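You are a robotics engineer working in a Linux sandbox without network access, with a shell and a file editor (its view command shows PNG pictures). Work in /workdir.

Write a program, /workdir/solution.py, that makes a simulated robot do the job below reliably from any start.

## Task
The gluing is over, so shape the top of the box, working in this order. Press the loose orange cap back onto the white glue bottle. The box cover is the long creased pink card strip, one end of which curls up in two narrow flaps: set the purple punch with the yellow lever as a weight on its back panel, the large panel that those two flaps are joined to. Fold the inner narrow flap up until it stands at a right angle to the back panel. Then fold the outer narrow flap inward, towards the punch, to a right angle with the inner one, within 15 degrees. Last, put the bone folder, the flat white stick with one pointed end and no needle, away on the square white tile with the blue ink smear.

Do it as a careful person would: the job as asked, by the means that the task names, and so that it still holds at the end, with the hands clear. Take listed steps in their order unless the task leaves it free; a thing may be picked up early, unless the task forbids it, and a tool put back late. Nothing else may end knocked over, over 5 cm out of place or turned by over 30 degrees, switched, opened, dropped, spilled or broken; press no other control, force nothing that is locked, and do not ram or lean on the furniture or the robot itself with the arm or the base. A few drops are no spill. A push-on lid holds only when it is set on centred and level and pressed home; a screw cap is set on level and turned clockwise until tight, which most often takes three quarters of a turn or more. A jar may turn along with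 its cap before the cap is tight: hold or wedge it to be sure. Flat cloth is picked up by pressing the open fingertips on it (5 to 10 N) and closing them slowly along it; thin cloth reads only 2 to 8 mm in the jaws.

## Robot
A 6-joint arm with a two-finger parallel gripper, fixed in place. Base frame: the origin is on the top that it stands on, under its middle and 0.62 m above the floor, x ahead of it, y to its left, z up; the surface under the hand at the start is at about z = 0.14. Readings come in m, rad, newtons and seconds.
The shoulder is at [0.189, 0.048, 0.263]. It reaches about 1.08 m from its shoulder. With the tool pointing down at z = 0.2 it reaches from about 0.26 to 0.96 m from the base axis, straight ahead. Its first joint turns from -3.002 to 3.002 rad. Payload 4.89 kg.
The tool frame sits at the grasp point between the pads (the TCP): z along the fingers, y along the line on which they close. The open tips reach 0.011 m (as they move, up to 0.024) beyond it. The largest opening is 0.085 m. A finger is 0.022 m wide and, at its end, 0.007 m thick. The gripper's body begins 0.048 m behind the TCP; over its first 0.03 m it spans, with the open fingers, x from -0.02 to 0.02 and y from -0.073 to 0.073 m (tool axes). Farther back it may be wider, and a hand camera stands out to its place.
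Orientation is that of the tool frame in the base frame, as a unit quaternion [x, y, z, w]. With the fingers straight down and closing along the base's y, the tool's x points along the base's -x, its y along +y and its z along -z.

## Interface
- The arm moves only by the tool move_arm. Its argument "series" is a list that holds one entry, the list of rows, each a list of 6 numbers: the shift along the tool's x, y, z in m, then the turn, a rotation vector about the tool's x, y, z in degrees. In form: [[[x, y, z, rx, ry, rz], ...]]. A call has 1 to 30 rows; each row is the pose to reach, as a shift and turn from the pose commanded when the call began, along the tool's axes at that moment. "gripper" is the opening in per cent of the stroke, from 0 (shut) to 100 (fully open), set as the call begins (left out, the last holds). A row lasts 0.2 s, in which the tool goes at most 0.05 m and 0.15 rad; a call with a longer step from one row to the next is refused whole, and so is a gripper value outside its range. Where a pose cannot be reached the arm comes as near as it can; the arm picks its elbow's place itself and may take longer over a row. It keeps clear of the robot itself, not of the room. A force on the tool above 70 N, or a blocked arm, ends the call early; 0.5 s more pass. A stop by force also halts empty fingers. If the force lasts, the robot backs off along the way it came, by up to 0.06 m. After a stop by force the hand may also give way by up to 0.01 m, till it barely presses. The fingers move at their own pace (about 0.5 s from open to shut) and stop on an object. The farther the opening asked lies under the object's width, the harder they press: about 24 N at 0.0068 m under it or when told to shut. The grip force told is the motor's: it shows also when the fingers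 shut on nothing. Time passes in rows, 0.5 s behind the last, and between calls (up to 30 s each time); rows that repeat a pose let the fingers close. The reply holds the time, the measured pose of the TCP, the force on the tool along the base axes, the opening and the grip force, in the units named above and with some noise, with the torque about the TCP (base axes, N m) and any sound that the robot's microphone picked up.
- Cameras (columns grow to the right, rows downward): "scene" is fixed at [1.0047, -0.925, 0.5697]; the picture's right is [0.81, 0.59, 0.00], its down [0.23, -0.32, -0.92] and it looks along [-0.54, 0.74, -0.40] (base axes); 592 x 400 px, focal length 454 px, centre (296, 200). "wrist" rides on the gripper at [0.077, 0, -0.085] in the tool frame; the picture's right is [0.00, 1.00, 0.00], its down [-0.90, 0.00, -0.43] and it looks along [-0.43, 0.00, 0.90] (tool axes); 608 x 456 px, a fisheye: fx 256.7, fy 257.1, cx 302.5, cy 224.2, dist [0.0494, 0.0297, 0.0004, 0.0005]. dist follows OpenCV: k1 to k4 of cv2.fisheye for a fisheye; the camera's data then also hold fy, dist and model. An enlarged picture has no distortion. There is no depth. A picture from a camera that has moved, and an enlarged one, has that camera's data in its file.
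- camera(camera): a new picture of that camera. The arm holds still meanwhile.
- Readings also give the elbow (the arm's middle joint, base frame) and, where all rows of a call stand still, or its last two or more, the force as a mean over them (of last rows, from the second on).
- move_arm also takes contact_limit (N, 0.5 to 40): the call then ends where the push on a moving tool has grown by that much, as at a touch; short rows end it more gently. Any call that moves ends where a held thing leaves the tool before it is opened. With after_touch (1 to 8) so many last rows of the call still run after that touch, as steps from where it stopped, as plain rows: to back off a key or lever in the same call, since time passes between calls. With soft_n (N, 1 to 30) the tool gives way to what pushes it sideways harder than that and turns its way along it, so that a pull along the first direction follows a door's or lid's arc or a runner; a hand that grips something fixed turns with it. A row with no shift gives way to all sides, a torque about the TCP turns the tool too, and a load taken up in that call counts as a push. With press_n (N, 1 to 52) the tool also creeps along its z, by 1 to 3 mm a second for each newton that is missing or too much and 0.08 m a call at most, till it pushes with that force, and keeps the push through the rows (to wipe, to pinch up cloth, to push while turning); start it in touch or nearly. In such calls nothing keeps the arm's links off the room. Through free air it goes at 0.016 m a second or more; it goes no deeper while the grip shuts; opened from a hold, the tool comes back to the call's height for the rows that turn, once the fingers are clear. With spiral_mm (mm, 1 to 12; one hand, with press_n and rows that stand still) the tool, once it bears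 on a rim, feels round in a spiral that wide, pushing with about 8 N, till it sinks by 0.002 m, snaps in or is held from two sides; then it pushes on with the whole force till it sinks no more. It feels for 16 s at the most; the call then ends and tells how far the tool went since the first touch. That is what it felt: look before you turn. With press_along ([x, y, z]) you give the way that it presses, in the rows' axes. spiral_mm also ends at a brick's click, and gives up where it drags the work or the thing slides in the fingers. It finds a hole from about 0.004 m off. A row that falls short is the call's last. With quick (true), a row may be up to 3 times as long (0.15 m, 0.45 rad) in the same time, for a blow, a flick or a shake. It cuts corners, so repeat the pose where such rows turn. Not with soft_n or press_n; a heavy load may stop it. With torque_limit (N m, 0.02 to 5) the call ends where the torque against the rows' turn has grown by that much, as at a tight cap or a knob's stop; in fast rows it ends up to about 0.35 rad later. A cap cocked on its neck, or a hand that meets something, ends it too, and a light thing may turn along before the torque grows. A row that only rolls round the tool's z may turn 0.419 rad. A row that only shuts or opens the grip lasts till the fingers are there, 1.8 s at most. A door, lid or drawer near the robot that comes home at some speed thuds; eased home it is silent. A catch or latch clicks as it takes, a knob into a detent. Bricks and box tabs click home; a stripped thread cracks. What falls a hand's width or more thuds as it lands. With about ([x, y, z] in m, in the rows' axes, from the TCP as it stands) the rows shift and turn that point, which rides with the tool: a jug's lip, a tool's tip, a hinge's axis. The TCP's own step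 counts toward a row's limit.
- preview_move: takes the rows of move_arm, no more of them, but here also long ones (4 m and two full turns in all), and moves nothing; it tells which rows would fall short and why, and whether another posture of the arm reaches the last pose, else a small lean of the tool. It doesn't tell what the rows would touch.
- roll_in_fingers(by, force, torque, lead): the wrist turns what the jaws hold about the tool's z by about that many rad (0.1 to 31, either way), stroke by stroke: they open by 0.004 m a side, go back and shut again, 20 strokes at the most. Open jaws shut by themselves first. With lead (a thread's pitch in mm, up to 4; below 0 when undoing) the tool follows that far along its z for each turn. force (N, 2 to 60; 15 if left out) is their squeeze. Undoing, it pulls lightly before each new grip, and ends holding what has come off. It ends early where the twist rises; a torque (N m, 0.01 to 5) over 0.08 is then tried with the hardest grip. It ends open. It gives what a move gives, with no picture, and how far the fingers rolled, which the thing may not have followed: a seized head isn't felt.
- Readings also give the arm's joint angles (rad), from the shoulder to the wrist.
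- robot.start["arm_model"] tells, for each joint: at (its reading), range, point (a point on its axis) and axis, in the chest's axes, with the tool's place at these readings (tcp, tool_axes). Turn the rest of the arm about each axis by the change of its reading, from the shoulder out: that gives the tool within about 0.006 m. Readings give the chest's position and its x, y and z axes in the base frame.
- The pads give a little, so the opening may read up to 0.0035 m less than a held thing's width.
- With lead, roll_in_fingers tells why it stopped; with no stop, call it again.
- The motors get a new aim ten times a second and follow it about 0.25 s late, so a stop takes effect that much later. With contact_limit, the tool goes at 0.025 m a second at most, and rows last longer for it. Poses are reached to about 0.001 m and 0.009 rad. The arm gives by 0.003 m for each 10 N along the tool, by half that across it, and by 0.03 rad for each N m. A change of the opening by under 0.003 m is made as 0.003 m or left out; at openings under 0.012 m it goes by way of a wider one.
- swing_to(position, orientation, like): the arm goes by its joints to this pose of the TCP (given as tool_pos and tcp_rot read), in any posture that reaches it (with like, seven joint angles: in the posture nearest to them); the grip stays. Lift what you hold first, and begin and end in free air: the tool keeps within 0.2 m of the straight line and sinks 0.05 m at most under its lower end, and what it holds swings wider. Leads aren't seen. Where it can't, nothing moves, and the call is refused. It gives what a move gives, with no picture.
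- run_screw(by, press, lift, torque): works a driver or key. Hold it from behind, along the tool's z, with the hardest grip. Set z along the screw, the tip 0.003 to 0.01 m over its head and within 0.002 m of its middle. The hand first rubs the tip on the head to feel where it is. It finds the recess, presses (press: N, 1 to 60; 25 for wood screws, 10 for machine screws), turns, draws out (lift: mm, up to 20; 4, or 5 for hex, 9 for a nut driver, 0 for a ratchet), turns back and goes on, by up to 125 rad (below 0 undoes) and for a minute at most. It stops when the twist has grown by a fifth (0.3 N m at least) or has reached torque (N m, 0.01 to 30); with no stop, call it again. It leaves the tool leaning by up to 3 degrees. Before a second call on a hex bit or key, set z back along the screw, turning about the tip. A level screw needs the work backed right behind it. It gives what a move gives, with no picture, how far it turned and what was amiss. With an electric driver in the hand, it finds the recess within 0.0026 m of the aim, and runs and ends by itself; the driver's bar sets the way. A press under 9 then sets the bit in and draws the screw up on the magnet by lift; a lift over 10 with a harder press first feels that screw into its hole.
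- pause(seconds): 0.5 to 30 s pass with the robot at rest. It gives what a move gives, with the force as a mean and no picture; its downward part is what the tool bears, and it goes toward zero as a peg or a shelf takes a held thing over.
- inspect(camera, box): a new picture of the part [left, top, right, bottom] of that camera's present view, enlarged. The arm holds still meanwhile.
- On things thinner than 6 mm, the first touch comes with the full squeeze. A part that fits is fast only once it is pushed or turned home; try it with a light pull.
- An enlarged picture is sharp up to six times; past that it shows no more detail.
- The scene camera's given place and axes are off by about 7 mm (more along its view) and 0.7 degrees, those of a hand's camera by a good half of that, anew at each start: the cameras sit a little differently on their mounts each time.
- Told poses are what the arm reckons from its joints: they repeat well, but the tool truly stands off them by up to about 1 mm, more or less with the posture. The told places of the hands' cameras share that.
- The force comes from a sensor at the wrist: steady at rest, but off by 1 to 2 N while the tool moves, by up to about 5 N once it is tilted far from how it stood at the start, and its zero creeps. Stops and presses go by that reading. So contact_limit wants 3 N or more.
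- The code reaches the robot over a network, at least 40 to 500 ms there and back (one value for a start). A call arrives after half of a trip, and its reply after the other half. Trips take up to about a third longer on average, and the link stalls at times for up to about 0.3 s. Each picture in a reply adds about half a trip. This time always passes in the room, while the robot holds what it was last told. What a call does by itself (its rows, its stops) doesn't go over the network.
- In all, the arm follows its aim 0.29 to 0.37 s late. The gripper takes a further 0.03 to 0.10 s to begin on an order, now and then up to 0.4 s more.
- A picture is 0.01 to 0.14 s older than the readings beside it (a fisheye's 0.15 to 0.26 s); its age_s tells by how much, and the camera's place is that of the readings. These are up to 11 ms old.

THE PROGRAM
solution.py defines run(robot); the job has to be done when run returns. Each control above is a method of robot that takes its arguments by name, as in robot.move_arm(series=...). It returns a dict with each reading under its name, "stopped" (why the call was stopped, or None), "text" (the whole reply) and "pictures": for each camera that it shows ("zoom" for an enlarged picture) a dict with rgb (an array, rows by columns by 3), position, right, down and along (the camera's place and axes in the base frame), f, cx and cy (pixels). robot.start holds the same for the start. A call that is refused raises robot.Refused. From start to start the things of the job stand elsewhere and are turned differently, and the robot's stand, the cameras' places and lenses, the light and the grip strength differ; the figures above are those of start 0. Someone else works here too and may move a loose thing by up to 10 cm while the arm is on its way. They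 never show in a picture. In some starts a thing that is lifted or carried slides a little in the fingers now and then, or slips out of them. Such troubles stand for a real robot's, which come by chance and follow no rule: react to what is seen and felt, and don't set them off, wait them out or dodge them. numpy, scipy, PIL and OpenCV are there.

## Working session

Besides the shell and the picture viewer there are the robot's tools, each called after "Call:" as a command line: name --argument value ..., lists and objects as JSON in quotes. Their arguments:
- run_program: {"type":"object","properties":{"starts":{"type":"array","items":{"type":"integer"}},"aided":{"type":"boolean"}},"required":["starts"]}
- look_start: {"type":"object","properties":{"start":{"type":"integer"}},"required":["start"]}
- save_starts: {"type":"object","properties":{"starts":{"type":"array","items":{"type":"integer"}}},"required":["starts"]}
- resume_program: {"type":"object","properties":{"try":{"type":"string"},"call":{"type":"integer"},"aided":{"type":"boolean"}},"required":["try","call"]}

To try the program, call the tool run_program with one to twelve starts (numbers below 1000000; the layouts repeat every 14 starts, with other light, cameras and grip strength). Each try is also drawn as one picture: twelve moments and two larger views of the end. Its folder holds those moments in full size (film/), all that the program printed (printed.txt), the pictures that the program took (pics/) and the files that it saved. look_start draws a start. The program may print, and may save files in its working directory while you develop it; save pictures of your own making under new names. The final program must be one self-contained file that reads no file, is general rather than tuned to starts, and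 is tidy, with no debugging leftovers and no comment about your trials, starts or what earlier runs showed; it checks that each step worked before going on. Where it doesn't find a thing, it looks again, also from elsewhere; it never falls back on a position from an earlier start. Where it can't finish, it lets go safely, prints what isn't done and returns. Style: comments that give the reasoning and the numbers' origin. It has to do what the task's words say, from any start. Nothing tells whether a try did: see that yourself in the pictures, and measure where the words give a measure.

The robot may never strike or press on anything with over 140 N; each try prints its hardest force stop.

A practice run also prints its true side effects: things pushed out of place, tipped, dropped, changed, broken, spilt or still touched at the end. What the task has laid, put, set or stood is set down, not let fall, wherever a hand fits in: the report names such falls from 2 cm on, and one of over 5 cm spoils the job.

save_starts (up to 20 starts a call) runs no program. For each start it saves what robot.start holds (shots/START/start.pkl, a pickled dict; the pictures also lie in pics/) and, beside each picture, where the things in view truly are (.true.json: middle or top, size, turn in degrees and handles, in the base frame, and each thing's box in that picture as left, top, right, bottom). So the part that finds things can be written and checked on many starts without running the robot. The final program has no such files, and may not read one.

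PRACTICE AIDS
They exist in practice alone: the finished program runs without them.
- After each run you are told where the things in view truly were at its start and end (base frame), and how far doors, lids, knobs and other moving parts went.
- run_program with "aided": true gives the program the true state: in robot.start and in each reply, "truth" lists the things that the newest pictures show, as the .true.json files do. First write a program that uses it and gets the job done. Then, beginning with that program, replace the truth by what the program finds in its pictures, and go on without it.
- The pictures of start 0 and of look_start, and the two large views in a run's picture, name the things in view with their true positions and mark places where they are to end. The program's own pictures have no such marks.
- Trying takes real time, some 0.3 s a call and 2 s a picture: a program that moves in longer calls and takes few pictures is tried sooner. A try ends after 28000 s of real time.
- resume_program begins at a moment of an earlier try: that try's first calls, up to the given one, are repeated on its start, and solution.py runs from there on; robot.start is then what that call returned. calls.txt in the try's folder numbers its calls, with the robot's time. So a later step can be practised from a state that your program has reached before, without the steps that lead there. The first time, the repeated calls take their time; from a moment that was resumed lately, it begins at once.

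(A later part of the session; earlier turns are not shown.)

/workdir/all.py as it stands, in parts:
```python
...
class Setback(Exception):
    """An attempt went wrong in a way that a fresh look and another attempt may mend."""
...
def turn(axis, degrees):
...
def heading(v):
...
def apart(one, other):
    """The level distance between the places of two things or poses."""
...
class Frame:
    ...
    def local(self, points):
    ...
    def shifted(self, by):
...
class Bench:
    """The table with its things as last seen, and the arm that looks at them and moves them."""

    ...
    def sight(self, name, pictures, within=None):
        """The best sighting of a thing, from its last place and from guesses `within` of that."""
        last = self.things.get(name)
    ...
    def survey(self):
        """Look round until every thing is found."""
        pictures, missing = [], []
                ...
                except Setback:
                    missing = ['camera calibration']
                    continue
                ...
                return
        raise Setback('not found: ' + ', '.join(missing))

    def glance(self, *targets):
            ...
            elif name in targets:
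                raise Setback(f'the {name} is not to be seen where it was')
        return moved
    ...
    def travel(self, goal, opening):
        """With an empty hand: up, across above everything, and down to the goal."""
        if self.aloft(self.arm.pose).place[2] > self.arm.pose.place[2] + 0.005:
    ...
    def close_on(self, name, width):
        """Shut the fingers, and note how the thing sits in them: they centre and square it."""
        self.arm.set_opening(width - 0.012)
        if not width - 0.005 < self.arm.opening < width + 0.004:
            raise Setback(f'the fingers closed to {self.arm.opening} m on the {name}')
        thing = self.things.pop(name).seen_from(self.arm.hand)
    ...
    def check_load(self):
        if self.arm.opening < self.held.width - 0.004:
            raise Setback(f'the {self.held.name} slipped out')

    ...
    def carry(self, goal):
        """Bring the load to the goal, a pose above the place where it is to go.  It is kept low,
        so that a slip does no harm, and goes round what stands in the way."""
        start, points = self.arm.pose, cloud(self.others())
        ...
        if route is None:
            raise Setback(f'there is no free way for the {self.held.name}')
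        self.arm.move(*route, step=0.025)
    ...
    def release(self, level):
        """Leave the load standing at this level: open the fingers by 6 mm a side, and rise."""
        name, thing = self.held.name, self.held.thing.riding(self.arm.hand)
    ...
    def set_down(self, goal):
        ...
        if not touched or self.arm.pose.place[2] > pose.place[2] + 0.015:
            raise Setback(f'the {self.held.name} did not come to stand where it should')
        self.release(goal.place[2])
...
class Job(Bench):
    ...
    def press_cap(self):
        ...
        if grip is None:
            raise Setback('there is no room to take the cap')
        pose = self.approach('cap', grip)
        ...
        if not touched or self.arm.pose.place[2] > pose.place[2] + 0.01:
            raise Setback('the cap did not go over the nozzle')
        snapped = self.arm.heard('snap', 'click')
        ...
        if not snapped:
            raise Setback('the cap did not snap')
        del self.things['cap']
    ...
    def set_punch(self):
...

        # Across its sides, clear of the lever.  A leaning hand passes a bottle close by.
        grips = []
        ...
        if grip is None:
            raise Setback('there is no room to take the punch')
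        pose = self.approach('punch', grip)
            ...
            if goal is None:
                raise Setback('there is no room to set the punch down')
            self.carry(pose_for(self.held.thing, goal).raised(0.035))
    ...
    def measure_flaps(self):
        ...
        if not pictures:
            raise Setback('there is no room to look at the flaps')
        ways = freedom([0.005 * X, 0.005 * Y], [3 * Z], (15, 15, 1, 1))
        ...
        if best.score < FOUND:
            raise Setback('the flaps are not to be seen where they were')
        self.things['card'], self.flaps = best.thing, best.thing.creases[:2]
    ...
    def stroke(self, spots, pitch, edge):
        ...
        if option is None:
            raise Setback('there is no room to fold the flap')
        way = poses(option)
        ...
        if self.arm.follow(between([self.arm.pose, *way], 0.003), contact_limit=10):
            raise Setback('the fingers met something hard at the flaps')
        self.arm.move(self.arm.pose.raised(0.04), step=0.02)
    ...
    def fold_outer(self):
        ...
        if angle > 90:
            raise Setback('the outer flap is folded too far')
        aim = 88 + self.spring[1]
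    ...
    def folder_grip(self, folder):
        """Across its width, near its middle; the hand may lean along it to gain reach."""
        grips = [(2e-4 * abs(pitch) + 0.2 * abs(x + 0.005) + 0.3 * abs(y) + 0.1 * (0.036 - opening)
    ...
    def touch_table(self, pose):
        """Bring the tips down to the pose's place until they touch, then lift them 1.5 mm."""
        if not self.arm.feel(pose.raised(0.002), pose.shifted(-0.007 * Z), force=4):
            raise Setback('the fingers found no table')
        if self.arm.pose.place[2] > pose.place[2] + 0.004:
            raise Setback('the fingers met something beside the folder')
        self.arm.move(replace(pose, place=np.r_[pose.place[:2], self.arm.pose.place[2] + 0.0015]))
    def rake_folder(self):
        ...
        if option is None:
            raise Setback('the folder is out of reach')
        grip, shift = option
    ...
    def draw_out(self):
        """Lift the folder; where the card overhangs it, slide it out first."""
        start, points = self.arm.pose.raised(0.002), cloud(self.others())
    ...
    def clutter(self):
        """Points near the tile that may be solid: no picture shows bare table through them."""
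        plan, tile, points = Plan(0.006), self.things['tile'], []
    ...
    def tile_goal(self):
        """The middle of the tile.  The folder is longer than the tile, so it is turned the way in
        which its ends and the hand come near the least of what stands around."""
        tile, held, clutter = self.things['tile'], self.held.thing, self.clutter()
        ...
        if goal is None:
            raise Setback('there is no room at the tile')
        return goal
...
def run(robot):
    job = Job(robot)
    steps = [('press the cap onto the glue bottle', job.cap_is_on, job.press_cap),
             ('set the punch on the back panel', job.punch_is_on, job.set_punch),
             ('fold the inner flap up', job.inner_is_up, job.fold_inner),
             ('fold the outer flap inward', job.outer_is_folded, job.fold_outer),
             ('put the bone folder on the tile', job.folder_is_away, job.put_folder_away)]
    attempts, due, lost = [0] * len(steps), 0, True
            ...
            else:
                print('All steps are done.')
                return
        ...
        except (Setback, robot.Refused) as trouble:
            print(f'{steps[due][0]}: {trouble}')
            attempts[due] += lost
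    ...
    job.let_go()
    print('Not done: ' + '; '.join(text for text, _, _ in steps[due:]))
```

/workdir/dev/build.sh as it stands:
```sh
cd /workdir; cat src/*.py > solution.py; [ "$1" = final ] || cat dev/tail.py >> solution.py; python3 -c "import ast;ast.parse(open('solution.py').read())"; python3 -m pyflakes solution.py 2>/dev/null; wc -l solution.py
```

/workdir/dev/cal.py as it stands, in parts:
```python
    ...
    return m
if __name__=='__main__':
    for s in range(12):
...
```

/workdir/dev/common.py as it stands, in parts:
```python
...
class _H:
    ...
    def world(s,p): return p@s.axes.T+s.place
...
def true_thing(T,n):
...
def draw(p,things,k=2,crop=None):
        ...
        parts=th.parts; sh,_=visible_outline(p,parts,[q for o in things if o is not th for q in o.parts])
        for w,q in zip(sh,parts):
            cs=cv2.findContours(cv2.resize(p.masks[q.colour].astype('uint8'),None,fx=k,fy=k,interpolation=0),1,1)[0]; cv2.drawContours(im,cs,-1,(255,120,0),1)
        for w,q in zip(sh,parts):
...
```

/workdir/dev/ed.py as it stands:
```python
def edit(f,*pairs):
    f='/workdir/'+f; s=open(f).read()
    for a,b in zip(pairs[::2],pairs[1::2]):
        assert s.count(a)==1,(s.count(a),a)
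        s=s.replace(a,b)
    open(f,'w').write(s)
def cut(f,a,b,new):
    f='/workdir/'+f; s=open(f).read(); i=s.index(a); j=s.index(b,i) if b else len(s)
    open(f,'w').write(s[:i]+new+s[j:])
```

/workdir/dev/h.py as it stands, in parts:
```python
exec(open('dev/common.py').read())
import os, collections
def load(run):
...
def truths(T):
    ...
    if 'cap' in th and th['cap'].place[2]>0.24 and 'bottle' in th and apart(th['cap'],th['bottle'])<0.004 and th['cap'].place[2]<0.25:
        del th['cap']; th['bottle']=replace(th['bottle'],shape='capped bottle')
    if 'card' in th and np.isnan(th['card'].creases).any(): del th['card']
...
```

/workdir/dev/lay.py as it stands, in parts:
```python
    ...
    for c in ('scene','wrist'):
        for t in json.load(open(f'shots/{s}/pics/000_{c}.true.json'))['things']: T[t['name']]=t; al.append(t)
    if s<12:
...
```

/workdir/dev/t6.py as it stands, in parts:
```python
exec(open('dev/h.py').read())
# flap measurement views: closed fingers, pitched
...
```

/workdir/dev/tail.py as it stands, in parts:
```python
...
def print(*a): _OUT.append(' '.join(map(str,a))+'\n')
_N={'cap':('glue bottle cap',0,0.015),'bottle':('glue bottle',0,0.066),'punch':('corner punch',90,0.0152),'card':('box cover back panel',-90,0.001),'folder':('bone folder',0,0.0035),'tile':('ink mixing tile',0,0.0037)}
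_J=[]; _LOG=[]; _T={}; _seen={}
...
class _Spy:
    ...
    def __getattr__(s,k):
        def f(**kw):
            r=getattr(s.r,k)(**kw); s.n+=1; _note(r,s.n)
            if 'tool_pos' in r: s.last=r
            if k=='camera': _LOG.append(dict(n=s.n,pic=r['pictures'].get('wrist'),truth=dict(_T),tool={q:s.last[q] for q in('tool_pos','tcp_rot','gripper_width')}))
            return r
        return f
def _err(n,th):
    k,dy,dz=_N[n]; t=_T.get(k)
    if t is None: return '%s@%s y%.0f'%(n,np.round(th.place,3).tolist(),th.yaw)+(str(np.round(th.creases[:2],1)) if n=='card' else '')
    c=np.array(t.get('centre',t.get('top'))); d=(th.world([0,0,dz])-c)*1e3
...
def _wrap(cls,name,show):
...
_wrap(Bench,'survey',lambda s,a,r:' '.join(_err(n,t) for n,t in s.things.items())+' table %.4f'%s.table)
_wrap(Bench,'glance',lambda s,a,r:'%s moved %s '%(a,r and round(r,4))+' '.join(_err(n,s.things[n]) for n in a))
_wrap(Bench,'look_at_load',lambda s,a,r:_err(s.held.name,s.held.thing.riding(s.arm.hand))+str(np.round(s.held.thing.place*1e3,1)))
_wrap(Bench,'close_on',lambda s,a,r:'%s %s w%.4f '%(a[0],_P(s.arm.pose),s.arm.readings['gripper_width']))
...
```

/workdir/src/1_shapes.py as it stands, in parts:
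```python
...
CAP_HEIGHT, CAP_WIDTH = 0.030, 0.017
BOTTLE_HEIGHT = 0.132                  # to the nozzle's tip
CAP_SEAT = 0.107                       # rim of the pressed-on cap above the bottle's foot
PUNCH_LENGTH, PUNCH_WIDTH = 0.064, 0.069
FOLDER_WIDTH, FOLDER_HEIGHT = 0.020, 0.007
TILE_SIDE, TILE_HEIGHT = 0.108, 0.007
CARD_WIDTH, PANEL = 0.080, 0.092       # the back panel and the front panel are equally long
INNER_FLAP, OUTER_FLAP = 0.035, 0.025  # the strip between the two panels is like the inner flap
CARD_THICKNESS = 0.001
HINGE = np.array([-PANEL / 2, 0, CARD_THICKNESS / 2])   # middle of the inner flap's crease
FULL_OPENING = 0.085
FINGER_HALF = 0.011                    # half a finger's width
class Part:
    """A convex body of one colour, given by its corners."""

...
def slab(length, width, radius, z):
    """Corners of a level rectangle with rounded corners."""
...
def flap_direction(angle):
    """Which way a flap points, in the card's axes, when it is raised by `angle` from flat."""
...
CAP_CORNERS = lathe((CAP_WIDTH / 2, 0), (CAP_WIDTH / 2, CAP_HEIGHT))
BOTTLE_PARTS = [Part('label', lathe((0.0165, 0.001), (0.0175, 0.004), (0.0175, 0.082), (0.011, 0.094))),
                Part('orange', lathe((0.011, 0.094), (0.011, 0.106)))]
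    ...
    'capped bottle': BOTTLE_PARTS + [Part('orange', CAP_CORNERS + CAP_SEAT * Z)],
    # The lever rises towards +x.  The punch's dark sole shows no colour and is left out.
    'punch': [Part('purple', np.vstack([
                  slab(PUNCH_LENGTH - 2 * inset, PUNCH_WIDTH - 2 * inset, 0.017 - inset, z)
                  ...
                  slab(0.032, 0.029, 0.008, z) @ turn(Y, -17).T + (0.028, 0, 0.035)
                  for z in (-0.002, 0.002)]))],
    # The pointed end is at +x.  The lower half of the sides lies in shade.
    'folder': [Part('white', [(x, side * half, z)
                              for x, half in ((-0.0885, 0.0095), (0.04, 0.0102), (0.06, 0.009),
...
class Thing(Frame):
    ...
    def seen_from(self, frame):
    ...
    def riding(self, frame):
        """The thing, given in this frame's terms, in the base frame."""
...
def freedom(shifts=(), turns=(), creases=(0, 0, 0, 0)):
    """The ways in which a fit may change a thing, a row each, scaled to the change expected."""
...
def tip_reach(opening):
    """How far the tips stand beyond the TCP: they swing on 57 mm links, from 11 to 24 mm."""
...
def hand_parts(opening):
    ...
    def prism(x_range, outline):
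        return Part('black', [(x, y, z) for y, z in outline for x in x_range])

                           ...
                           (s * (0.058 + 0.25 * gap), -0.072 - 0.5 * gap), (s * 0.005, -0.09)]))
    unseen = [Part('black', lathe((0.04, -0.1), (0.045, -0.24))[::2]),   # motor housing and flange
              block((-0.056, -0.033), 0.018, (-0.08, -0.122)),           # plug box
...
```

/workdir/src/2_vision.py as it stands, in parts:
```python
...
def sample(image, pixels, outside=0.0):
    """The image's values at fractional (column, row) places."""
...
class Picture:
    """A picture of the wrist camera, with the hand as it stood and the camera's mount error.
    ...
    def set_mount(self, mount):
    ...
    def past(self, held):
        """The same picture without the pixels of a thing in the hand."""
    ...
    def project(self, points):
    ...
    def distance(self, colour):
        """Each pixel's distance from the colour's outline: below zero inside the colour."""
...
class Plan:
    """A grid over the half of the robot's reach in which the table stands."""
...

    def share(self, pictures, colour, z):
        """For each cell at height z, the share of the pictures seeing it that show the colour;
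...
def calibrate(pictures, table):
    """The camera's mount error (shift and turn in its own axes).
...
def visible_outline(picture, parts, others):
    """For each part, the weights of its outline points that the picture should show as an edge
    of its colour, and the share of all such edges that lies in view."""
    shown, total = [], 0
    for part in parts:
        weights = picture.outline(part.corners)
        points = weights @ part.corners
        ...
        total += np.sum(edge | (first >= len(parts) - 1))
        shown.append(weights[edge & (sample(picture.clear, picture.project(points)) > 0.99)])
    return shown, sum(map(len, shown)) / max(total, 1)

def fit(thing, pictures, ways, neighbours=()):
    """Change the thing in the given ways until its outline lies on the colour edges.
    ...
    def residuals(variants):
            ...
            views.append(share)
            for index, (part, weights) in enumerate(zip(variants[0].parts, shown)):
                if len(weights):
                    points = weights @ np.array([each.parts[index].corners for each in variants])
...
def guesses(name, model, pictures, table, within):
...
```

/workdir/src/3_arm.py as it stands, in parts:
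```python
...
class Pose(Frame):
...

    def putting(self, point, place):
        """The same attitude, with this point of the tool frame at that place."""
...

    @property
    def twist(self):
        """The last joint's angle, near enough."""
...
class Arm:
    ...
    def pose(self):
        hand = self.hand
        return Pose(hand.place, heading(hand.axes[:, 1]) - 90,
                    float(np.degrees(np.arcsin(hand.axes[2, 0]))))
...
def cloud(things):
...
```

```bash
cd /workdir; python3 - <<'E'
exec(open('/workdir/dev/ed.py').read())
edit('src/1_shapes.py',"INNER_FLAP, OUTER_FLAP = 0.035, 0.025  #","INNER_FLAP, OUTER_FLAP = 0.0343, 0.025 #",
'''"""A convex body of one colour, given by its corners."""''','''"""A convex body, given by its corners.  Its colour is None where it is too dark to be seen."""''',
"    # The lever rises towards +x.  The punch's dark sole shows no colour and is left out.\n","    # The lever rises towards +x.\n",
"                  for z in (-0.002, 0.002)]))],","""                  for z in (-0.002, 0.002)])),
              Part(None, np.vstack([slab(PUNCH_LENGTH - 0.002, PUNCH_WIDTH - 0.002, 0.016, z)
                                    for z in (0, 0.009)]))],""",
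"return Part('black', [(x","return Part(None, [(x","Part('black', lathe","Part(None, lathe",
"BOTTLE_PARTS = [","""FOLDER_OUTLINE = [(x, side * half) for side in (-1, 1) for x, half in (
    (-0.0885, 0.0095), (0.04, 0.0102), (0.06, 0.009), (0.075, 0.0055), (0.0885, 0.001))]
BOTTLE_PARTS = [""")
cut('src/1_shapes.py',"    'folder': [","    'tile'","""    'folder': [Part(colour, [(x, y, z) for x, y in FOLDER_OUTLINE for z in heights])
               for colour, heights in (('white', (0.004, FOLDER_HEIGHT - 0.001)), (None, (0, 0.003)))],
""")
edit('src/2_vision.py',"""    shown, total = [], 0
    for part in parts:
""","""    shown, total = {}, 0
    for index, part in enumerate(parts):
        if part.colour is None:
            continue
""","        shown.append(weights[edge & (sample(picture.clear, picture.project(points)) > 0.99)])\n    return shown, sum(map(len, shown)) /","        shown[index] = weights[edge & (sample(picture.clear, picture.project(points)) > 0.99)]\n    return shown, sum(map(len, shown.values())) /",
"""            for index, (part, weights) in enumerate(zip(variants[0].parts, shown)):
""","""            for index, weights in shown.items():
                part = variants[0].parts[index]
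""","For each part, the weights","For each coloured part, the weights")
edit('dev/common.py',"        for w,q in zip(sh,parts):\n            cs=cv2.findContours(cv2.resize(p.masks[q.colour].astype","        for w,q in [(w,parts[i]) for i,w in sh.items()]:\n            cs=cv2.findContours(cv2.resize((p.distance(q.colour)<0).astype","        for w,q in zip(sh,parts):\n            if th","        for w,q in [(w,parts[i]) for i,w in sh.items()]:\n            if th")
E
cat > src/4_bench.py <<'E'
# ------------------------------------------------------------------------------------------------
# What is where, and how things are moved
# ------------------------------------------------------------------------------------------------
NAMES = ('bottle', 'punch', 'card', 'tile', 'folder', 'cap')    # the plainest to find come first
FOUND = 0.45            # right sightings score 0.5 to 1, most wrong ones under 0.3
ALOFT = 0.19            # TCP above the table at which the tips clear the bottle by 30 mm
# Heights at which a load may be carried.  At the lowest, a slip does no harm, and the fingers
# pass over the fallen thing without dragging it along.
CARRYING = (0.04, 0.065, 0.16)

# Looking round: (x, y, height of the TCP above the table, yaw, pitch).  The first ring sees the
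# reachable table from all sides, as the calibration needs; the second fills in between and beyond.
RINGS = [[(0.60, -0.20, 0.26, 0, 0), (0.74, -0.42, 0.22, 0, 0), (0.62, -0.38, 0.22, 90, -15),
          (0.60, -0.30, 0.22, 0, -25), (0.62, -0.32, 0.23, -90, -10), (0.60, -0.36, 0.24, -170, 10)],
         [(0.60, -0.55, 0.22, -90, 0), (0.42, -0.50, 0.24, -30, 0), (0.42, -0.22, 0.26, 60, 0),
          (0.58, -0.10, 0.28, 60, -10), (0.80, -0.25, 0.24, 0, -10), (0.76, -0.50, 0.20, -40, -15)]]


class Moved(Exception):
    """Something stands elsewhere than when the plan was made, so a new plan is needed."""


@dataclass
class Load:
    name: str
    thing: Thing        # in the tool frame
    origin: Thing       # as it stood before it was taken
    width: float


def pose_for(held, goal):
    """The hand's pose that brings a thing, given in the tool frame, to the goal."""
    axes = goal.axes @ held.axes.T
    return Pose.like(Thing('hand', goal.place, axes)).putting(held.place, goal.place)


class Bench:
    """The table with its things as last seen, and the arm that looks at them and moves them."""

    def __init__(self, robot):
        self.robot, self.arm = robot, Arm(robot)
        self.table = 0.14           # as told; measured once the camera is calibrated
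        self.mount = None
        self.things = {}
        self.held = None
        self.overview = []          # the pictures of the last look round

    def others(self, *names):
        return [thing for name, thing in self.things.items() if name not in names]

    # --- looking

    def photograph(self):
        data = self.robot.camera(camera='wrist')['pictures']['wrist']
        return Picture(data, self.arm.hand, self.arm.opening,
                       np.zeros(6) if self.mount is None else self.mount)

    def sight(self, name, pictures, within=None):
        """The best sighting of a thing, from its last place and from guesses `within` of that."""
        last = self.things.get(name)
        seeds = [last] if last else []
        if within:
            seeds += guesses(name, last or Thing(name), pictures, self.table, within)
        # One picture alone cannot tell a bent crease from a shift.
        ways = on_table(name, (10, 5, 3, 3) if name == 'card' and len(pictures) > 1 else (0, 0, 0, 0))
        sightings = [fit(seed, pictures, ways, self.others(name)) for seed in seeds]
        return max(sightings, key=lambda sighting: sighting.score, default=None)

    def survey(self):
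        """Look round until every thing is found."""
        pictures, missing = [], []
        for ring in RINGS:
            for x, y, height, yaw, pitch in ring:
                self.travel(Pose(np.array([x, y, self.table + height]), yaw, pitch), FULL_OPENING)
                pictures.append(self.photograph())
            first = self.mount is None
            if first:
                try:
                    self.mount = calibrate(pictures, self.table)
                except Setback:
                    missing = ['camera calibration']
                    continue
                for picture in pictures:
                    picture.set_mount(self.mount)
            self.overview, missing = pictures, []
            for name in NAMES:
                if name == 'cap' and self.things.get('bottle', Thing('')).shape == 'capped bottle':
                    continue
                sighting = self.sight(name, pictures, within=np.inf)
                if sighting and sighting.score > FOUND:
                    self.things[name] = sighting.thing
                else:
                    missing.append(name)
            if not missing:
                return
        raise Setback('not found: ' + ', '.join(missing))

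    def glance(self, *targets, refine=True):
        """Take a picture, in which the targets must be seen, and tell which things have moved.
        These are brought up to date; with `refine`, so are the targets."""
        picture = self.photograph()
        pictures, moved = [picture.past(self.held.thing) if self.held else picture], []
        for name, last in list(self.things.items()):
            sighting = self.sight(name, pictures)
            if name in targets or (sighting.in_view > 0.3 and sighting.score < 0.6):
                elsewhere = self.sight(name, pictures, within=0.13)     # someone may move it by 0.1
                if elsewhere.score > max(FOUND, sighting.score + 0.1) and elsewhere.in_view > 0.4:
                    sighting = elsewhere
            if sighting.score > FOUND and sighting.in_view > (0.25 if name in targets else 0.6):
                # Sightings of a thing at rest differ by up to 5 mm.
                if apart(sighting.thing, last) > 0.007:
                    moved.append(name)
                if name in moved or (refine and name in targets):
                    self.things[name] = sighting.thing
            elif name in targets:
                raise Setback(f'the {name} is not to be seen where it was')
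        return moved

    # --- moving

    def aloft(self, pose):
        return pose.raised(max(0.0, self.table + ALOFT - pose.place[2]))

    def rise(self):
        if self.arm.pose.place[2] < self.table + ALOFT - 0.005:
            self.arm.move(self.aloft(self.arm.pose))

    def travel(self, goal, opening):
        """With an empty hand: up, across above everything, and down to the goal."""
        self.rise()
        self.arm.move(self.aloft(goal), goal, gripper=100 * opening / FULL_OPENING)

    def room_to_take(self, name, grip, thing=None):
        pose = grip.on(thing or self.things[name])
        if not pose.reachable:
            return -np.inf
        return room(column(pose), whole_hand(grip.opening), cloud(self.others(name)))

    def approach(self, name, grip):
        """Come to 40 mm above the grip, looking from high up and again from there."""
        self.travel(self.aloft(grip.on(self.things[name])), grip.opening)
        for _ in range(2):
            if self.glance(name):
                raise Moved
            self.arm.move(grip.on(self.things[name]).raised(0.04))
        return grip.on(self.things[name])

    def close_on(self, name, width):
        """Shut the fingers, and note how the thing sits in them: they centre and square it."""
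        self.arm.set_opening(width - 0.012)
        # The pads give by up to 3.5 mm.
        if not width - 0.006 < self.arm.opening < width + 0.004:
            raise Setback(f'the fingers closed to {self.arm.opening} m on the {name}')
        origin = self.things.pop(name)
        thing = origin.seen_from(self.arm.hand)
        if name != 'cap':
            across = thing.axes[:, 1] * np.sign(thing.axes[1, 1])
            thing = replace(thing, axes=Rotation.align_vectors([Y], [across])[0].as_matrix() @ thing.axes)
        self.held = Load(name, thing.shifted(-thing.place[1] * Y), origin, self.arm.opening)

    def pick(self, name, grip, width):
        pose = self.approach(name, grip)
        if self.arm.feel(pose, pose, force=5):
            raise Setback(f'the fingers met something on the way to the {name}')
        self.close_on(name, width)
        self.arm.move(self.arm.pose.raised(CARRYING[0]), step=0.01)

    def holding(self):
        return self.held is not None and self.arm.opening > self.held.width - 0.004

    def check_load(self):
        if not self.holding():
            raise Setback(f'the {self.held.name} slipped out')

    def carry(self, goal):
        """Bring the load to the goal, a pose above the place where it is to go.  It is kept low,
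        and goes round what stands in the way."""
        start, points = self.arm.pose, cloud(self.others())
        parts = whole_hand(self.arm.opening) + self.held.thing.parts

        def at_height(pose, height):
            underside = min(pose.world(part.corners)[:, 2].min() for part in self.held.thing.parts)
            return pose.raised(self.table + height - underside)

        options = []
        middle, straight = (start.place + goal.place) / 2, apart(start, goal)
        for height in CARRYING:
            ends = at_height(start, height), at_height(goal, height)
            if room(ends, parts, points) < SCANT:
                continue
            for shift in itertools.product(np.arange(-0.24, 0.25, 0.06), repeat=2):
                for turned in (ends[1], ends[0]):
                    via = replace(turned, place=np.r_[middle[:2] + shift, turned.place[2]])
                    detour = apart(start, via) + apart(via, goal) - straight
                    cost = 0.1 * height + 0.02 * detour + 0.001 * (turned is ends[0])
                    if via.slack >= 0:
                        options.append((cost, [ends[0], via, ends[1], goal]))
        route = choose(options, lambda route: room(between(route[:3], 0.015, 10), parts, points))
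        if route is None:
            raise Setback(f'there is no free way for the {self.held.name}')
        self.arm.move(*route, step=0.025)
        self.check_load()

    def release(self, level):
        """Leave the load standing at this level: open the fingers by 6 mm a side, and rise."""
        name, thing = self.held.name, self.held.thing.riding(self.arm.hand)
        self.arm.set_opening(self.arm.opening + 0.016)
        self.things[name] = Thing(name, np.r_[thing.place[:2], level], turn(Z, thing.yaw))
        self.held = None
        self.arm.move(self.arm.pose.raised(0.03), step=0.015)
        self.rise()

    def set_down(self, goal):
        """Lower the load until it stands, and let go.  It may have slid down in the fingers."""
        pose = pose_for(self.held.thing, goal)
        touched = self.arm.feel(pose.raised(0.006), pose.shifted(-0.008 * Z), force=4)
        self.check_load()
        if not touched or self.arm.pose.place[2] > pose.place[2] + 0.02:
            raise Setback(f'the {self.held.name} did not come to stand where it should')
        self.release(goal.place[2])

    def let_go(self):
        """After a setback: put what is still held back where it came from, and rise."""
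        if self.holding():
            self.arm.move(self.arm.pose.raised(0.01))
            self.carry(pose_for(self.held.thing, self.held.origin).raised(CARRYING[0]))
            self.set_down(self.held.origin)
        self.held = None
        self.arm.set_opening(self.arm.opening + 0.012)
        self.rise()


E
cat > src/5_job.py <<'E'
# ------------------------------------------------------------------------------------------------
# The job
# ------------------------------------------------------------------------------------------------
class Job(Bench):
    def __init__(self, robot):
        super().__init__(robot)
        self.flaps = None           # the two flaps' angles, while they are known from close by
        self.overbend = [0.0, 0.0]  # how far each has to be bent past square to stay square

    # --- the cap

    def cap_is_on(self):
        return self.things['bottle'].shape == 'capped bottle'

    def cap_grip(self):
        """From above, by the upper 17 mm; leaning only where reach demands it."""
        cap, bottle = self.things['cap'], self.things['bottle']
        grips = [(2e-5 * abs(yaw) + 4e-4 * abs(pitch),
                  Grip(0.0125 * Z - bool(pitch) * FINGER_HALF * turn(Z, yaw - cap.yaw) @ X,
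                       yaw - cap.yaw, pitch, 0.04))
                 for yaw in range(-180, 180, 15) for pitch in (0, -15, -25)]
        above_nozzle = replace(cap, place=bottle.place + (BOTTLE_HEIGHT + 0.015) * Z)
        return choose(grips, lambda grip: self.room_to_take('cap', grip)
                      if grip.on(above_nozzle).reachable else -np.inf)

    def fit_held_cap(self):
        hand = self.arm.hand
        ways = freedom([0.002 * hand.axes[:, 0], 0.004 * hand.axes[:, 2]], [4 * hand.axes[:, 1]])
        sighting = fit(self.held.thing.riding(hand), [self.photograph()], ways)
        self.debug = sighting

    def press_cap(self):
        grip = self.cap_grip()
        if grip is None:
            raise Setback('there is no room to take the cap')
        self.pick('cap', grip, CAP_WIDTH)

        def seated():
            axes = turn(Z, self.held.thing.riding(self.arm.hand).yaw)
            return pose_for(self.held.thing, Thing('cap', self.things['bottle'].place + CAP_SEAT * Z, axes))

        clear = BOTTLE_HEIGHT - CAP_SEAT + 0.012
        self.fit_held_cap()
        self.carry(seated().raised(clear))
        for _ in range(3):
            moved = self.glance('bottle')
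            self.arm.move(seated().raised(clear))
            if 'bottle' not in moved:
                break
        self.fit_held_cap()
        pose = seated()
        touched = self.arm.feel(pose.raised(0.008), pose.shifted(-0.008 * Z), force=4)
        self.check_load()
        if not touched or self.arm.pose.place[2] > pose.place[2] + 0.01:
            raise Setback('the cap did not go over the nozzle')
        snapped = self.arm.heard('snap', 'click')
        for force in (12, 22, 32, 40):
            if snapped or self.arm.pose.place[2] < pose.place[2] - 0.007:
                break
            self.arm.follow(between([self.arm.pose, self.arm.pose.shifted(-0.00033 * force * Z - 0.003 * Z)], 0.001),
                            contact_limit=force)
            snapped = self.arm.heard('snap', 'click')
        self.release(self.things['bottle'].place[2] + CAP_SEAT)
        if not snapped:
            raise Setback('the cap did not snap')
        del self.things['cap']
        self.things['bottle'] = replace(self.things['bottle'], shape='capped bottle')
        self.glance('bottle')

    # --- the punch

    def punch_is_on(self):
        """It must bear on the back panel; while the flaps are down, also leave them room."""
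        card = self.things['card']
        x, y, _ = card.local(self.things['punch'].place)
        return (-0.003 if card.creases[0] < 50 else -0.015) < x < 0.025 and abs(y) < 0.02

    def room_on_panel(self, held, goal):
        pose = pose_for(held, goal)
        if not pose.reachable:
            return -np.inf
        card = cloud([self.things['card']])
        raised = card[card[:, 2] > self.table + 0.009]
        return min(room(column(pose), whole_hand(FULL_OPENING) + held.parts,
                        cloud(self.others('punch', 'card'))),
                   room(column(pose), whole_hand(FULL_OPENING), raised))

    def punch_goal(self, held):
        """On the back panel, 20 mm from the hinge to leave the flaps free, the lever away from them."""
        card = self.things['card']
        goals = [(0.8 * abs(y) + 0.5 * abs(x - 0.006) + 3e-5 * abs(yaw) + 0.001 * (yaw % 90 != 0),
                  Thing('punch', card.world([x, y, CARD_THICKNESS]), turn(Z, card.yaw + yaw)))
                 for x in (0.002, 0.006, 0.012) for y in (-0.008, 0, 0.008) for yaw in range(-90, 91, 30)]
        return choose(goals, lambda goal: self.room_on_panel(held, goal))

    def punch_grip(self):
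        """Across its sides, clear of the lever.  A leaning hand passes a bottle close by."""
        punch = self.things['punch']

        def room_for(grip):
            gap = self.room_to_take('punch', grip)
            if gap < SCANT:
                return gap
            held = punch.seen_from(grip.on(punch))
            goal = self.punch_goal(held)
            return min(gap, self.room_on_panel(held, goal)) if goal else -np.inf

        grips = []
        for yaw, pitch, x in itertools.product((0, 180), (0, -15, 15, -30, 30), (0, -0.007, 0.007)):
            edge = x + np.sign(pitch) * np.cos(np.radians(yaw)) * FINGER_HALF
            grips.append((2e-4 * abs(pitch) + 0.3 * abs(x) + 0.001 * (yaw == 180),
                          Grip(np.array([edge, 0, 0.010 - 2e-4 * abs(pitch)]), yaw, pitch, FULL_OPENING)))
        return choose(grips, room_for)

    def set_punch(self):
        if self.flaps is None:
            self.measure_flaps()
        grip = self.punch_grip()
        if grip is None:
            raise Setback('there is no room to take the punch')
        self.pick('punch', grip, PUNCH_WIDTH)
        for _ in range(3):
            goal = self.punch_goal(self.held.thing)
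            if goal is None:
                raise Setback('there is no room to set the punch down')
            self.carry(pose_for(self.held.thing, goal).raised(CARRYING[0]))
            if not self.glance('card', refine=False):
                break
        self.set_down(goal)
        self.flaps = None
        self.glance('punch')

    # --- the flaps

    def flap_views(self):
        """A pose on either side from which the camera sees the flaps aslant."""
        card, points = self.things['card'], cloud(self.others())
        target = card.world(HINGE + 0.025 * Z)
        ray = turn(Y, 12 - CAMERA_SLANT) @ Z    # 12 degrees off the camera's axis: clear of the tips
        for side in (1, -1):
            views = [(1e-4 * abs(yaw - 60) + 2e-4 * (pitch + 30) + 0.05 * distance,
                      Pose(target, card.yaw + side * yaw, pitch).putting(CAMERA + distance * ray, target))
                     for yaw in range(20, 121, 10) for pitch in (-30, -15, 0) for distance in (0.18, 0.24)]
            view = choose(views, lambda view: room(column(view), whole_hand(0), points) - 0.01
                          if view.reachable else -np.inf)
            if view:
                yield view

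    def measure_flaps(self):
        pictures = []
        for view in list(self.flap_views()):
            self.travel(view, 0)
            pictures.append(self.photograph())
        if not pictures:
            raise Setback('there is no room to look at the flaps')
        card, ways = self.things['card'], freedom([0.005 * X, 0.005 * Y], [3 * Z], (15, 15, 1, 1))
        seeds = [replace(card, creases=card.creases + (0, more, 0, 0)) for more in (0, -20, 20)]
        best = max((fit(seed, pictures, ways, self.others('card')) for seed in seeds),
                   key=lambda sighting: sighting.score)
        if best.score < 0.55:
            raise Setback('the flaps are not to be seen where they were')
        self.things['card'], self.flaps = best.thing, best.thing.creases[:2]

    def inner_is_up(self):
        if self.flaps is None:
            self.measure_flaps()
        return abs(self.flaps[0] - 90) < 5

    def outer_is_folded(self):
        return abs(self.flaps[1] - 90) < 7

    def stroke(self, spots, pitch, edge, expected):
        """Draw the shut fingertips' edge towards the punch (1), their middle (0) or their other
        edge (-1) through these spots, which are given from the middle of the hinge in the card's
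        axes.  Then measure the flaps, which should stand at the expected angles."""
        card, points = self.things['card'], cloud(self.others('card', 'folder', 'punch'))
        ways = []
        for facing, aside in itertools.product((1, -1), (0, -0.01, 0.01, -0.02, 0.02)):
            hand = Pose(card.place, card.yaw + 90 * (1 - facing), facing * pitch)
            tip = np.array([-facing * edge * FINGER_HALF, 0, tip_reach(0)])
            ways.append((0.002 * (1 - facing) + 0.3 * abs(aside),
                         [hand.putting(tip, card.world(HINGE + spot + aside * Y)) for spot in spots]))
        way = choose(ways, lambda way: room(way + column(way[0]), whole_hand(0), points)
                     if all(pose.reachable for pose in way) else -np.inf)
        if way is None:
            raise Setback('there is no room to fold the flap')
        self.flaps = None
        self.travel(self.aloft(way[0]), 0)
        if self.glance('card', refine=False):
            raise Moved
        self.arm.move(way[0].raised(0.025))
        self.things['card'] = replace(card, creases=np.r_[expected, card.creases[2:]])
        # A crease gives at under 1 N, so whatever is felt is something else.
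        if self.arm.follow(between([self.arm.pose, *way], 0.003), contact_limit=10):
            raise Setback('the fingers met something hard at the flaps')
        self.arm.move(self.arm.pose.raised(0.04), step=0.02)
        self.measure_flaps()

    def learn_overbend(self, flap):
        """The stroke itself may miss by 5 degrees; what is missing beyond that has sprung back."""
        short = 90 - self.flaps[flap]
        self.overbend[flap] = float(np.clip(self.overbend[flap] + short - np.clip(short, -5, 5), 0, 20))

    def fold_inner(self):
        inner, outer = self.flaps

        def arc(radius, first, last):
            count = int(abs(last - first) / 4) + 2
            return [radius * flap_direction(angle) for angle in np.linspace(first, last, count)]

        if inner > 90:
            # Too far: push it back by the outer flap's free edge, 3 mm under the tips' corner.
            spots = [INNER_FLAP * flap_direction(angle) + OUTER_FLAP * flap_direction(angle + outer)
                     - 0.003 * Z for angle in np.linspace(inner, 91, 6)]
            self.stroke([spots[0] + 0.005 * X, *spots, spots[-1] + 0.005 * X], 0, -1, (90, outer))
            return
        # The outer crease is the weaker one, so the push must stay at or under it: first at the
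        # crease itself, which keeps the tips above a folder lying there, then 4 mm below it.
        spots = []
        if inner < 45:
            spots = arc(INNER_FLAP, max(inner + 2, 24), 54)
            spots = [spots[0] - 0.012 * X, *spots, spots[-1] - 0.012 * X]
        sweep = arc(0.030, max(inner - 20, 35), 91 + self.overbend[0])
        self.stroke([*spots, *sweep, sweep[-1] - 0.015 * X], -12, 1, (90, outer))
        self.learn_overbend(0)

    def fold_outer(self):
        inner, outer = self.flaps
        if outer > 90:
            raise Setback('the outer flap is folded too far')
        # The flat of the tips follows the free edge round, so that it pushes square to the flap.
        spots = [INNER_FLAP * flap_direction(inner) + OUTER_FLAP * flap_direction(inner + angle)
                 for angle in np.linspace(outer - 8, 91 + self.overbend[1], 12)]
        self.stroke(spots, 0, 0, (inner, 90))
        self.learn_overbend(1)

    # --- the folder

    def folder_is_away(self):
        spot = self.things['tile'].local(self.things['folder'].place)
        return np.abs(spot[:2]).max() < 0.03

    def folder_grip(self, folder):
        """Across its width, near its middle; the hand may lean along it to gain reach."""
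        grips = [(2e-4 * abs(pitch) + 0.2 * abs(x + 0.005) + 0.3 * abs(y) + 0.1 * (0.036 - opening)
                  + 1e-5 * abs(Pose(folder.place, folder.yaw + yaw).twist),
                  Grip(np.array([x, y, 0.0015]), yaw, pitch, opening))
                 for yaw in (0, 180) for pitch in (0, -12, 12, -24, 24, -33, 33)
                 for x in (-0.005, 0.01, -0.02, 0.022, -0.032)
                 for y, opening in ((0, 0.036), (0, 0.03), (0.003, 0.034), (-0.003, 0.034))]
        return choose(grips, lambda grip: self.room_to_take('folder', grip, folder))

    def touch_table(self, pose):
        """Bring the tips down to the pose's place until they touch, then lift them 1.5 mm."""
        if not self.arm.feel(pose.raised(0.002), pose.shifted(-0.007 * Z), force=4):
            raise Setback('the fingers found no table')
        if self.arm.pose.place[2] > pose.place[2] + 0.004:
            raise Setback('the fingers met something beside the folder')
        self.arm.move(replace(pose, place=np.r_[pose.place[:2], self.arm.pose.place[2] + 0.0015]))

    def rake(self):
        """Where to put both tips behind the folder, leaning out, and how far to draw it in."""
        folder, points = self.things['folder'], cloud(self.others('folder'))
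        side = np.sign(folder.axes[:, 1] @ (folder.place - SHOULDER))
        inward = -side * folder.axes[:, 1]

        def room_for(option):
            grip, length = option
            start = grip.on(folder)
            way = between([start, start.shifted((length + 0.011) * inward)], 0.015)
            return min(self.room_to_take('folder', grip), room(way, whole_hand(grip.opening), points))

        lengths = np.arange(0.02, 0.14, 0.01)
        enough = next((length for length in lengths if self.folder_grip(folder.shifted(length * inward))),
                      lengths[-1]) + 0.01
        options = [(0.1 * (enough - length) + 1e-4 * abs(pitch) + 0.1 * abs(x + 0.007),
                    (Grip(np.array([x, side * (FOLDER_WIDTH / 2 + 0.011), 0.0015]), side * 90, pitch, 0.04), length))
                   for length in lengths[lengths < enough + 0.001] for pitch in (-22, -30, -37)
                   for x in (-0.007, -0.019, 0.005)]
        return choose(options, room_for), inward

    def draw_folder_nearer(self):
        option, inward = self.rake()
        if option is None:
            raise Setback('the folder is out of reach')
        grip, length = option
        self.touch_table(self.approach('folder', grip))
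        self.arm.follow(between([self.arm.pose, self.arm.pose.shifted((length + 0.009) * inward)], 0.005),
                        contact_limit=10)
        self.arm.move(self.arm.pose.shifted(-0.008 * inward), step=0.005)
        self.things['folder'] = self.things['folder'].shifted(length * inward)
        self.rise()
        self.glance('folder')

    def draw_out(self):
        """Lift the folder; where the card overhangs it, slide it out first."""
        start, points = self.arm.pose.raised(0.002), cloud(self.others())
        parts = whole_hand(self.arm.opening) + self.held.thing.parts
        options = [(0.1 * length, [start, start.shifted(length * turn(Z, way) @ X)])
                   for length in (0, 0.02, 0.04, 0.06, 0.08) for way in range(0, 360 if length else 1, 30)]

        def room_for(way):
            if way[1].slack < 0 or room(between(way, 0.005), parts, points) < 0.001:
                return -np.inf
            return room(between([way[1].raised(0.006), way[1].raised(0.045)], 0.005), parts, points)

        way = choose(options, room_for) or [start]
        self.arm.move(*way, way[-1].raised(CARRYING[0]), step=0.008)

    def clutter(self):
        """Points near the tile that may be solid: no picture shows bare table through them."""
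        plan, tile, points = Plan(0.006), self.things['tile'], []
        for height in (0.015, 0.035, 0.06):
            spots = plan.points(self.table + height)
            off = np.abs(tile.local(spots)[..., :2]).max(axis=-1)
            solid = plan.share(self.overview, 'bare', self.table + height) < 0.05
            points.append(spots[solid & (off > TILE_SIDE / 2) & (off < 0.2)])
        return np.vstack(points)

    def tile_goal(self):
        """The middle of the tile.  The folder is longer than the tile, so it is turned the way in
        which its ends and the hand come near the least of what stands around."""
        tile, held, clutter = self.things['tile'], self.held.thing, self.clutter()
        parts, options = whole_hand(self.arm.opening + 0.016) + held.parts, []
        for yaw in range(0, 360, 15):
            goal = Thing('folder', tile.place + TILE_HEIGHT * Z, turn(Z, tile.yaw + yaw))
            pose = pose_for(held, goal)
            near = sum(np.sum(part.heights(pose.local(clutter)).max(axis=1) < 0.02) for part in parts)
            options.append((1e-4 * near + 2e-5 * abs(yaw % 90 - 45)
                            + 1e-5 * abs(pose.bearing + pose.twist - self.arm.pose.bearing - self.arm.pose.twist), goal))
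        return choose(options, lambda goal: room(column(pose_for(held, goal)), parts, cloud(self.others('tile')))
                      if pose_for(held, goal).reachable else -np.inf)

    def put_folder_away(self):
        grip = self.folder_grip(self.things['folder'])
        if grip is None:
            self.draw_folder_nearer()
            return
        self.flaps = None       # they are checked once more at the end
        self.touch_table(self.approach('folder', grip))
        self.close_on('folder', FOLDER_WIDTH)
        self.draw_out()
        for _ in range(3):
            goal = self.tile_goal()
            if goal is None:
                raise Setback('there is no room at the tile')
            self.carry(pose_for(self.held.thing, goal).raised(CARRYING[0] - TILE_HEIGHT))
            if not self.glance('tile', refine=False):
                break
        self.set_down(goal)
        self.glance('tile')


def run(robot):
    job = Job(robot)
    steps = [('press the cap onto the glue bottle', job.cap_is_on, job.press_cap),
             ('set the punch on the back panel', job.punch_is_on, job.set_punch),
             ('fold the inner flap up', job.inner_is_up, job.fold_inner),
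             ('fold the outer flap inward', job.outer_is_folded, job.fold_outer),
             ('put the bone folder on the tile', job.folder_is_away, job.put_folder_away)]
    attempts, due, lost = [0] * len(steps), 0, True
    while attempts[due] < 5:
        try:
            if lost:
                job.let_go()
                job.survey()
                lost = False
            for due, (_, is_done, do) in enumerate(steps):
                if not is_done():
                    break
            else:
                job.rise()
                print('All steps are done.')
                return
            attempts[due] += 1
            do()
        except Moved:
            print('Moved')
        except (Setback, robot.Refused) as trouble:
            print(f'{steps[due][0]}: {trouble}')
            attempts[due] += lost
            lost = True
    job.let_go()
    print('Not done: ' + '; '.join(text for text, _, _ in steps[due:]))
E
python3 - <<'E'
exec(open('/workdir/dev/ed.py').read())
cut('src/3_arm.py',"        hand = self.hand\n        return Pose(hand.place","    @property\n    def opening","        return Pose.like(self.hand)\n\n")
edit('src/3_arm.py',"    def putting(",'''    @staticmethod
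    def like(frame):
        pitch = np.degrees(np.arctan2(frame.axes[2, 0], -frame.axes[2, 2]))
        return Pose(frame.place, heading(frame.axes[:, 1]) - 90, float(pitch))

    def putting(''')
edit('dev/tail.py',"'%s moved %s '%(a,r and round(r,4))","'moved %s '%(r,)",
"_wrap(Bench,'look_at_load',lambda s,a,r:_err(s.held.name,s.held.thing.riding(s.arm.hand))+str(np.round(s.held.thing.place*1e3,1)))","_wrap(Job,'fit_held_cap',lambda s,a,r:_err('cap',s.held.thing.riding(s.arm.hand))+' fit '+_err('cap',s.debug.thing)+' %.2f'%s.debug.score)",
"            if 'tool_pos' in r: s.last=r\n","""            if 'tool_pos' in r:
                s.last=r; h=_J and _J[0].held; t=h and [t for t in r.get('truth',[]) if t['name']==_N[h.name][0]]
                if t:
                    t=t[0]; d=np.r_[Rotation.from_quat(r['tcp_rot']).inv().apply(np.array(t['centre'])-r['tool_pos'])*1e3,t.get('tilt',0)]
                    if _seen.get('h') is not h: _seen.update(h=h,d=d,l=d)
                    if np.abs(d-_seen['l']).max()>2.2: print('   SLIDE',s.n,r['time_s'],h.name,np.round(d-_seen['d'],1),r['tool_pos']); _seen['l']=d
""")
E
cat > dev/p.py <<'E'
exec(open('dev/h.py').read())
def layout(s):
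    T={}
    for c in ('scene','wrist'):
        for t in json.load(open(f'shots/{s}/pics/000_{c}.true.json'))['things']: T[t['name']]=t
    th={n:true_thing(T,n) for n in NAMES}; x=th['card'].place[0]
    th['cap']=Thing('cap',np.array([x+.15,-.35,.14])); th['card']=replace(th['card'],creases=np.array([21.9,57,5.4,12]))
    return th
class Fake:
    start=pickle.load(open('shots/0/start.pkl','rb'))
def G(g): return 'None' if g is None else '(%s y%d p%d o%d)'%(np.round(g.spot*1e3).astype(int),g.yaw,g.pitch,g.opening*1e3)
def plan(th):
    j=Job(Fake); j.things=dict(th); t0=time.time(); o=[]
    g=j.cap_grip(); o.append('cap '+G(g)+(' %.0f'%(j.room_to_take('cap',g)*1e3) if g else '')); del j.things['cap']; j.things['bottle']=replace(th['bottle'],shape='capped bottle')
    g=j.punch_grip(); o.append('punch '+G(g))
    if g:
        held=th['punch'].seen_from(g.on(th['punch'])); goal=j.punch_goal(held); o.append('%.0f -> %s y%.0f %.0f'%(j.room_to_take('punch',g)*1e3,np.round(th['card'].local(goal.place)[:2]*1e3),goal.yaw,j.room_on_panel(held,goal)*1e3)); j.things['punch']=goal
    o.append('views '+str([(round(v.yaw),v.pitch) for v in j.flap_views()]))
    j.things['card']=replace(th['card'],creases=np.array([90,90,5.4,12]))
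    g=j.folder_grip(th['folder']); o.append('folder '+G(g)+(' %.0f'%(j.room_to_take('folder',g)*1e3) if g else ''))
    if g is None:
        r,inw=j.rake(); o.append('rake '+(G(r[0])+' %.3f then '%r[1]+G(j.folder_grip(th['folder'].shifted(r[1]*inw))) if r else 'None'))
    return ' '.join(o)+' %.0fs'%(time.time()-t0)
if __name__=='__main__':
    for s in range(14): print(s,plan(layout(s)))
E
python3 dev/p.py
```

```text
0 cap ([ 0  0 12] y0 p0 o40) 15 punch ([ 0  0 10] y0 p0 o85) 14 -> [6. 0.] y-90 15 views [(60, -30), (-60, -30)] folder None rake ([-19  21   2] y90 p-22 o40) 0.020 then None 18s
1 cap ([ 0  0 12] y0 p0 o40) 15 punch ([ 0  0 10] y0 p0 o85) 15 -> [6. 0.] y0 15 views [(60, -30), (-60, -30)] folder ([-5  0  2] y180 p-33 o36) 15 1s
2 cap ([ 0  0 12] y0 p0 o40) 15 punch ([-7  0 10] y0 p0 o85) 15 -> [6. 0.] y0 15 views [(60, -30), (-60, -30)] folder ([-20   0   2] y180 p0 o36) 15 1s
3 cap ([ 0  0 12] y30 p0 o40) 15 punch ([ 0  0 10] y180 p0 o85) 15 -> [6. 0.] y0 15 views [(60, -30), (-60, -30)] folder ([-5  0  2] y0 p-12 o36) 15 1s
4 cap ([ 0  0 12] y0 p0 o40) 15 punch ([ 0  0 10] y0 p0 o85) 15 -> [6. 0.] y0 15 views [(60, -30), (-60, -30)] folder ([-5  0  2] y0 p24 o30) 15 2s
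5 cap ([ 0  0 12] y0 p0 o40) 15 punch ([ 0  0 10] y0 p0 o85) 15 -> [6. 0.] y0 15 views [(60, -30), (-60, -30)] folder ([-5  0  2] y0 p0 o36) 15 1s
6 cap ([ 0  0 12] y0 p0 o40) 15 punch ([-18   0   7] y0 p-15 o85) 14 -> [6. 0.] y-30 15 views [(60, -30), (-60, -30)] folder ([-20   0   2] y0 p0 o36) 15 2s
7 cap ([ 0  0 12] y0 p0 o40) 15 punch ([ 0  0 10] y0 p0 o85) 15 -> [6. 0.] y0 15 views [(60, -30), (-60, -30)] folder ([-5  0  2] y180 p-12 o30) 15 1s
8 cap ([ 0  0 12] y0 p0 o40) 15 punch ([ 0  0 10] y0 p0 o85) 15 -> [6. 0.] y30 15 views [(60, -30), (-60, -30)] folder ([-5  0  2] y0 p-24 o36) 15 1s
9 cap ([ 0  0 12] y0 p0 o40) 15 punch ([18  0  4] y0 p30 o85) 12 -> [6. 0.] y-90 13 views [(60, -30), (-60, -30)] folder ([-5  0  2] y0 p0 o36) 15 2s
10 cap ([ 0  0 12] y0 p0 o40) 15 punch ([ 0  0 10] y0 p0 o85) 11 -> [6. 0.] y0 15 views [(60, -30), (-60, -30)] folder None rake ([ -7 -21   2] y-90 p-22 o40) 0.030 then None 3s
11 cap ([ 0  0 12] y0 p0 o40) 15 punch ([ 0  0 10] y0 p0 o85) 15 -> [6. 0.] y0 15 views [(60, -30), (-60, -30)] folder ([-20  -3   2] y0 p0 o34) 10 3s
12 cap ([ 0  0 12] y0 p0 o40) 15 punch ([ 0  0 10] y0 p0 o85) 15 -> [6. 0.] y0 15 views [(60, -30), (-60, -30)] folder ([-5 -3  2] y0 p0 o34) 15 2s
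13 cap ([ 0  0 12] y-15 p0 o40) 15 punch ([ 0  0 10] y0 p0 o85) 15 -> [6. 0.] y0 14 views [(60, -30), (-60, -30)] folder ([-5  0  2] y0 p0 o36) 15 1s
```

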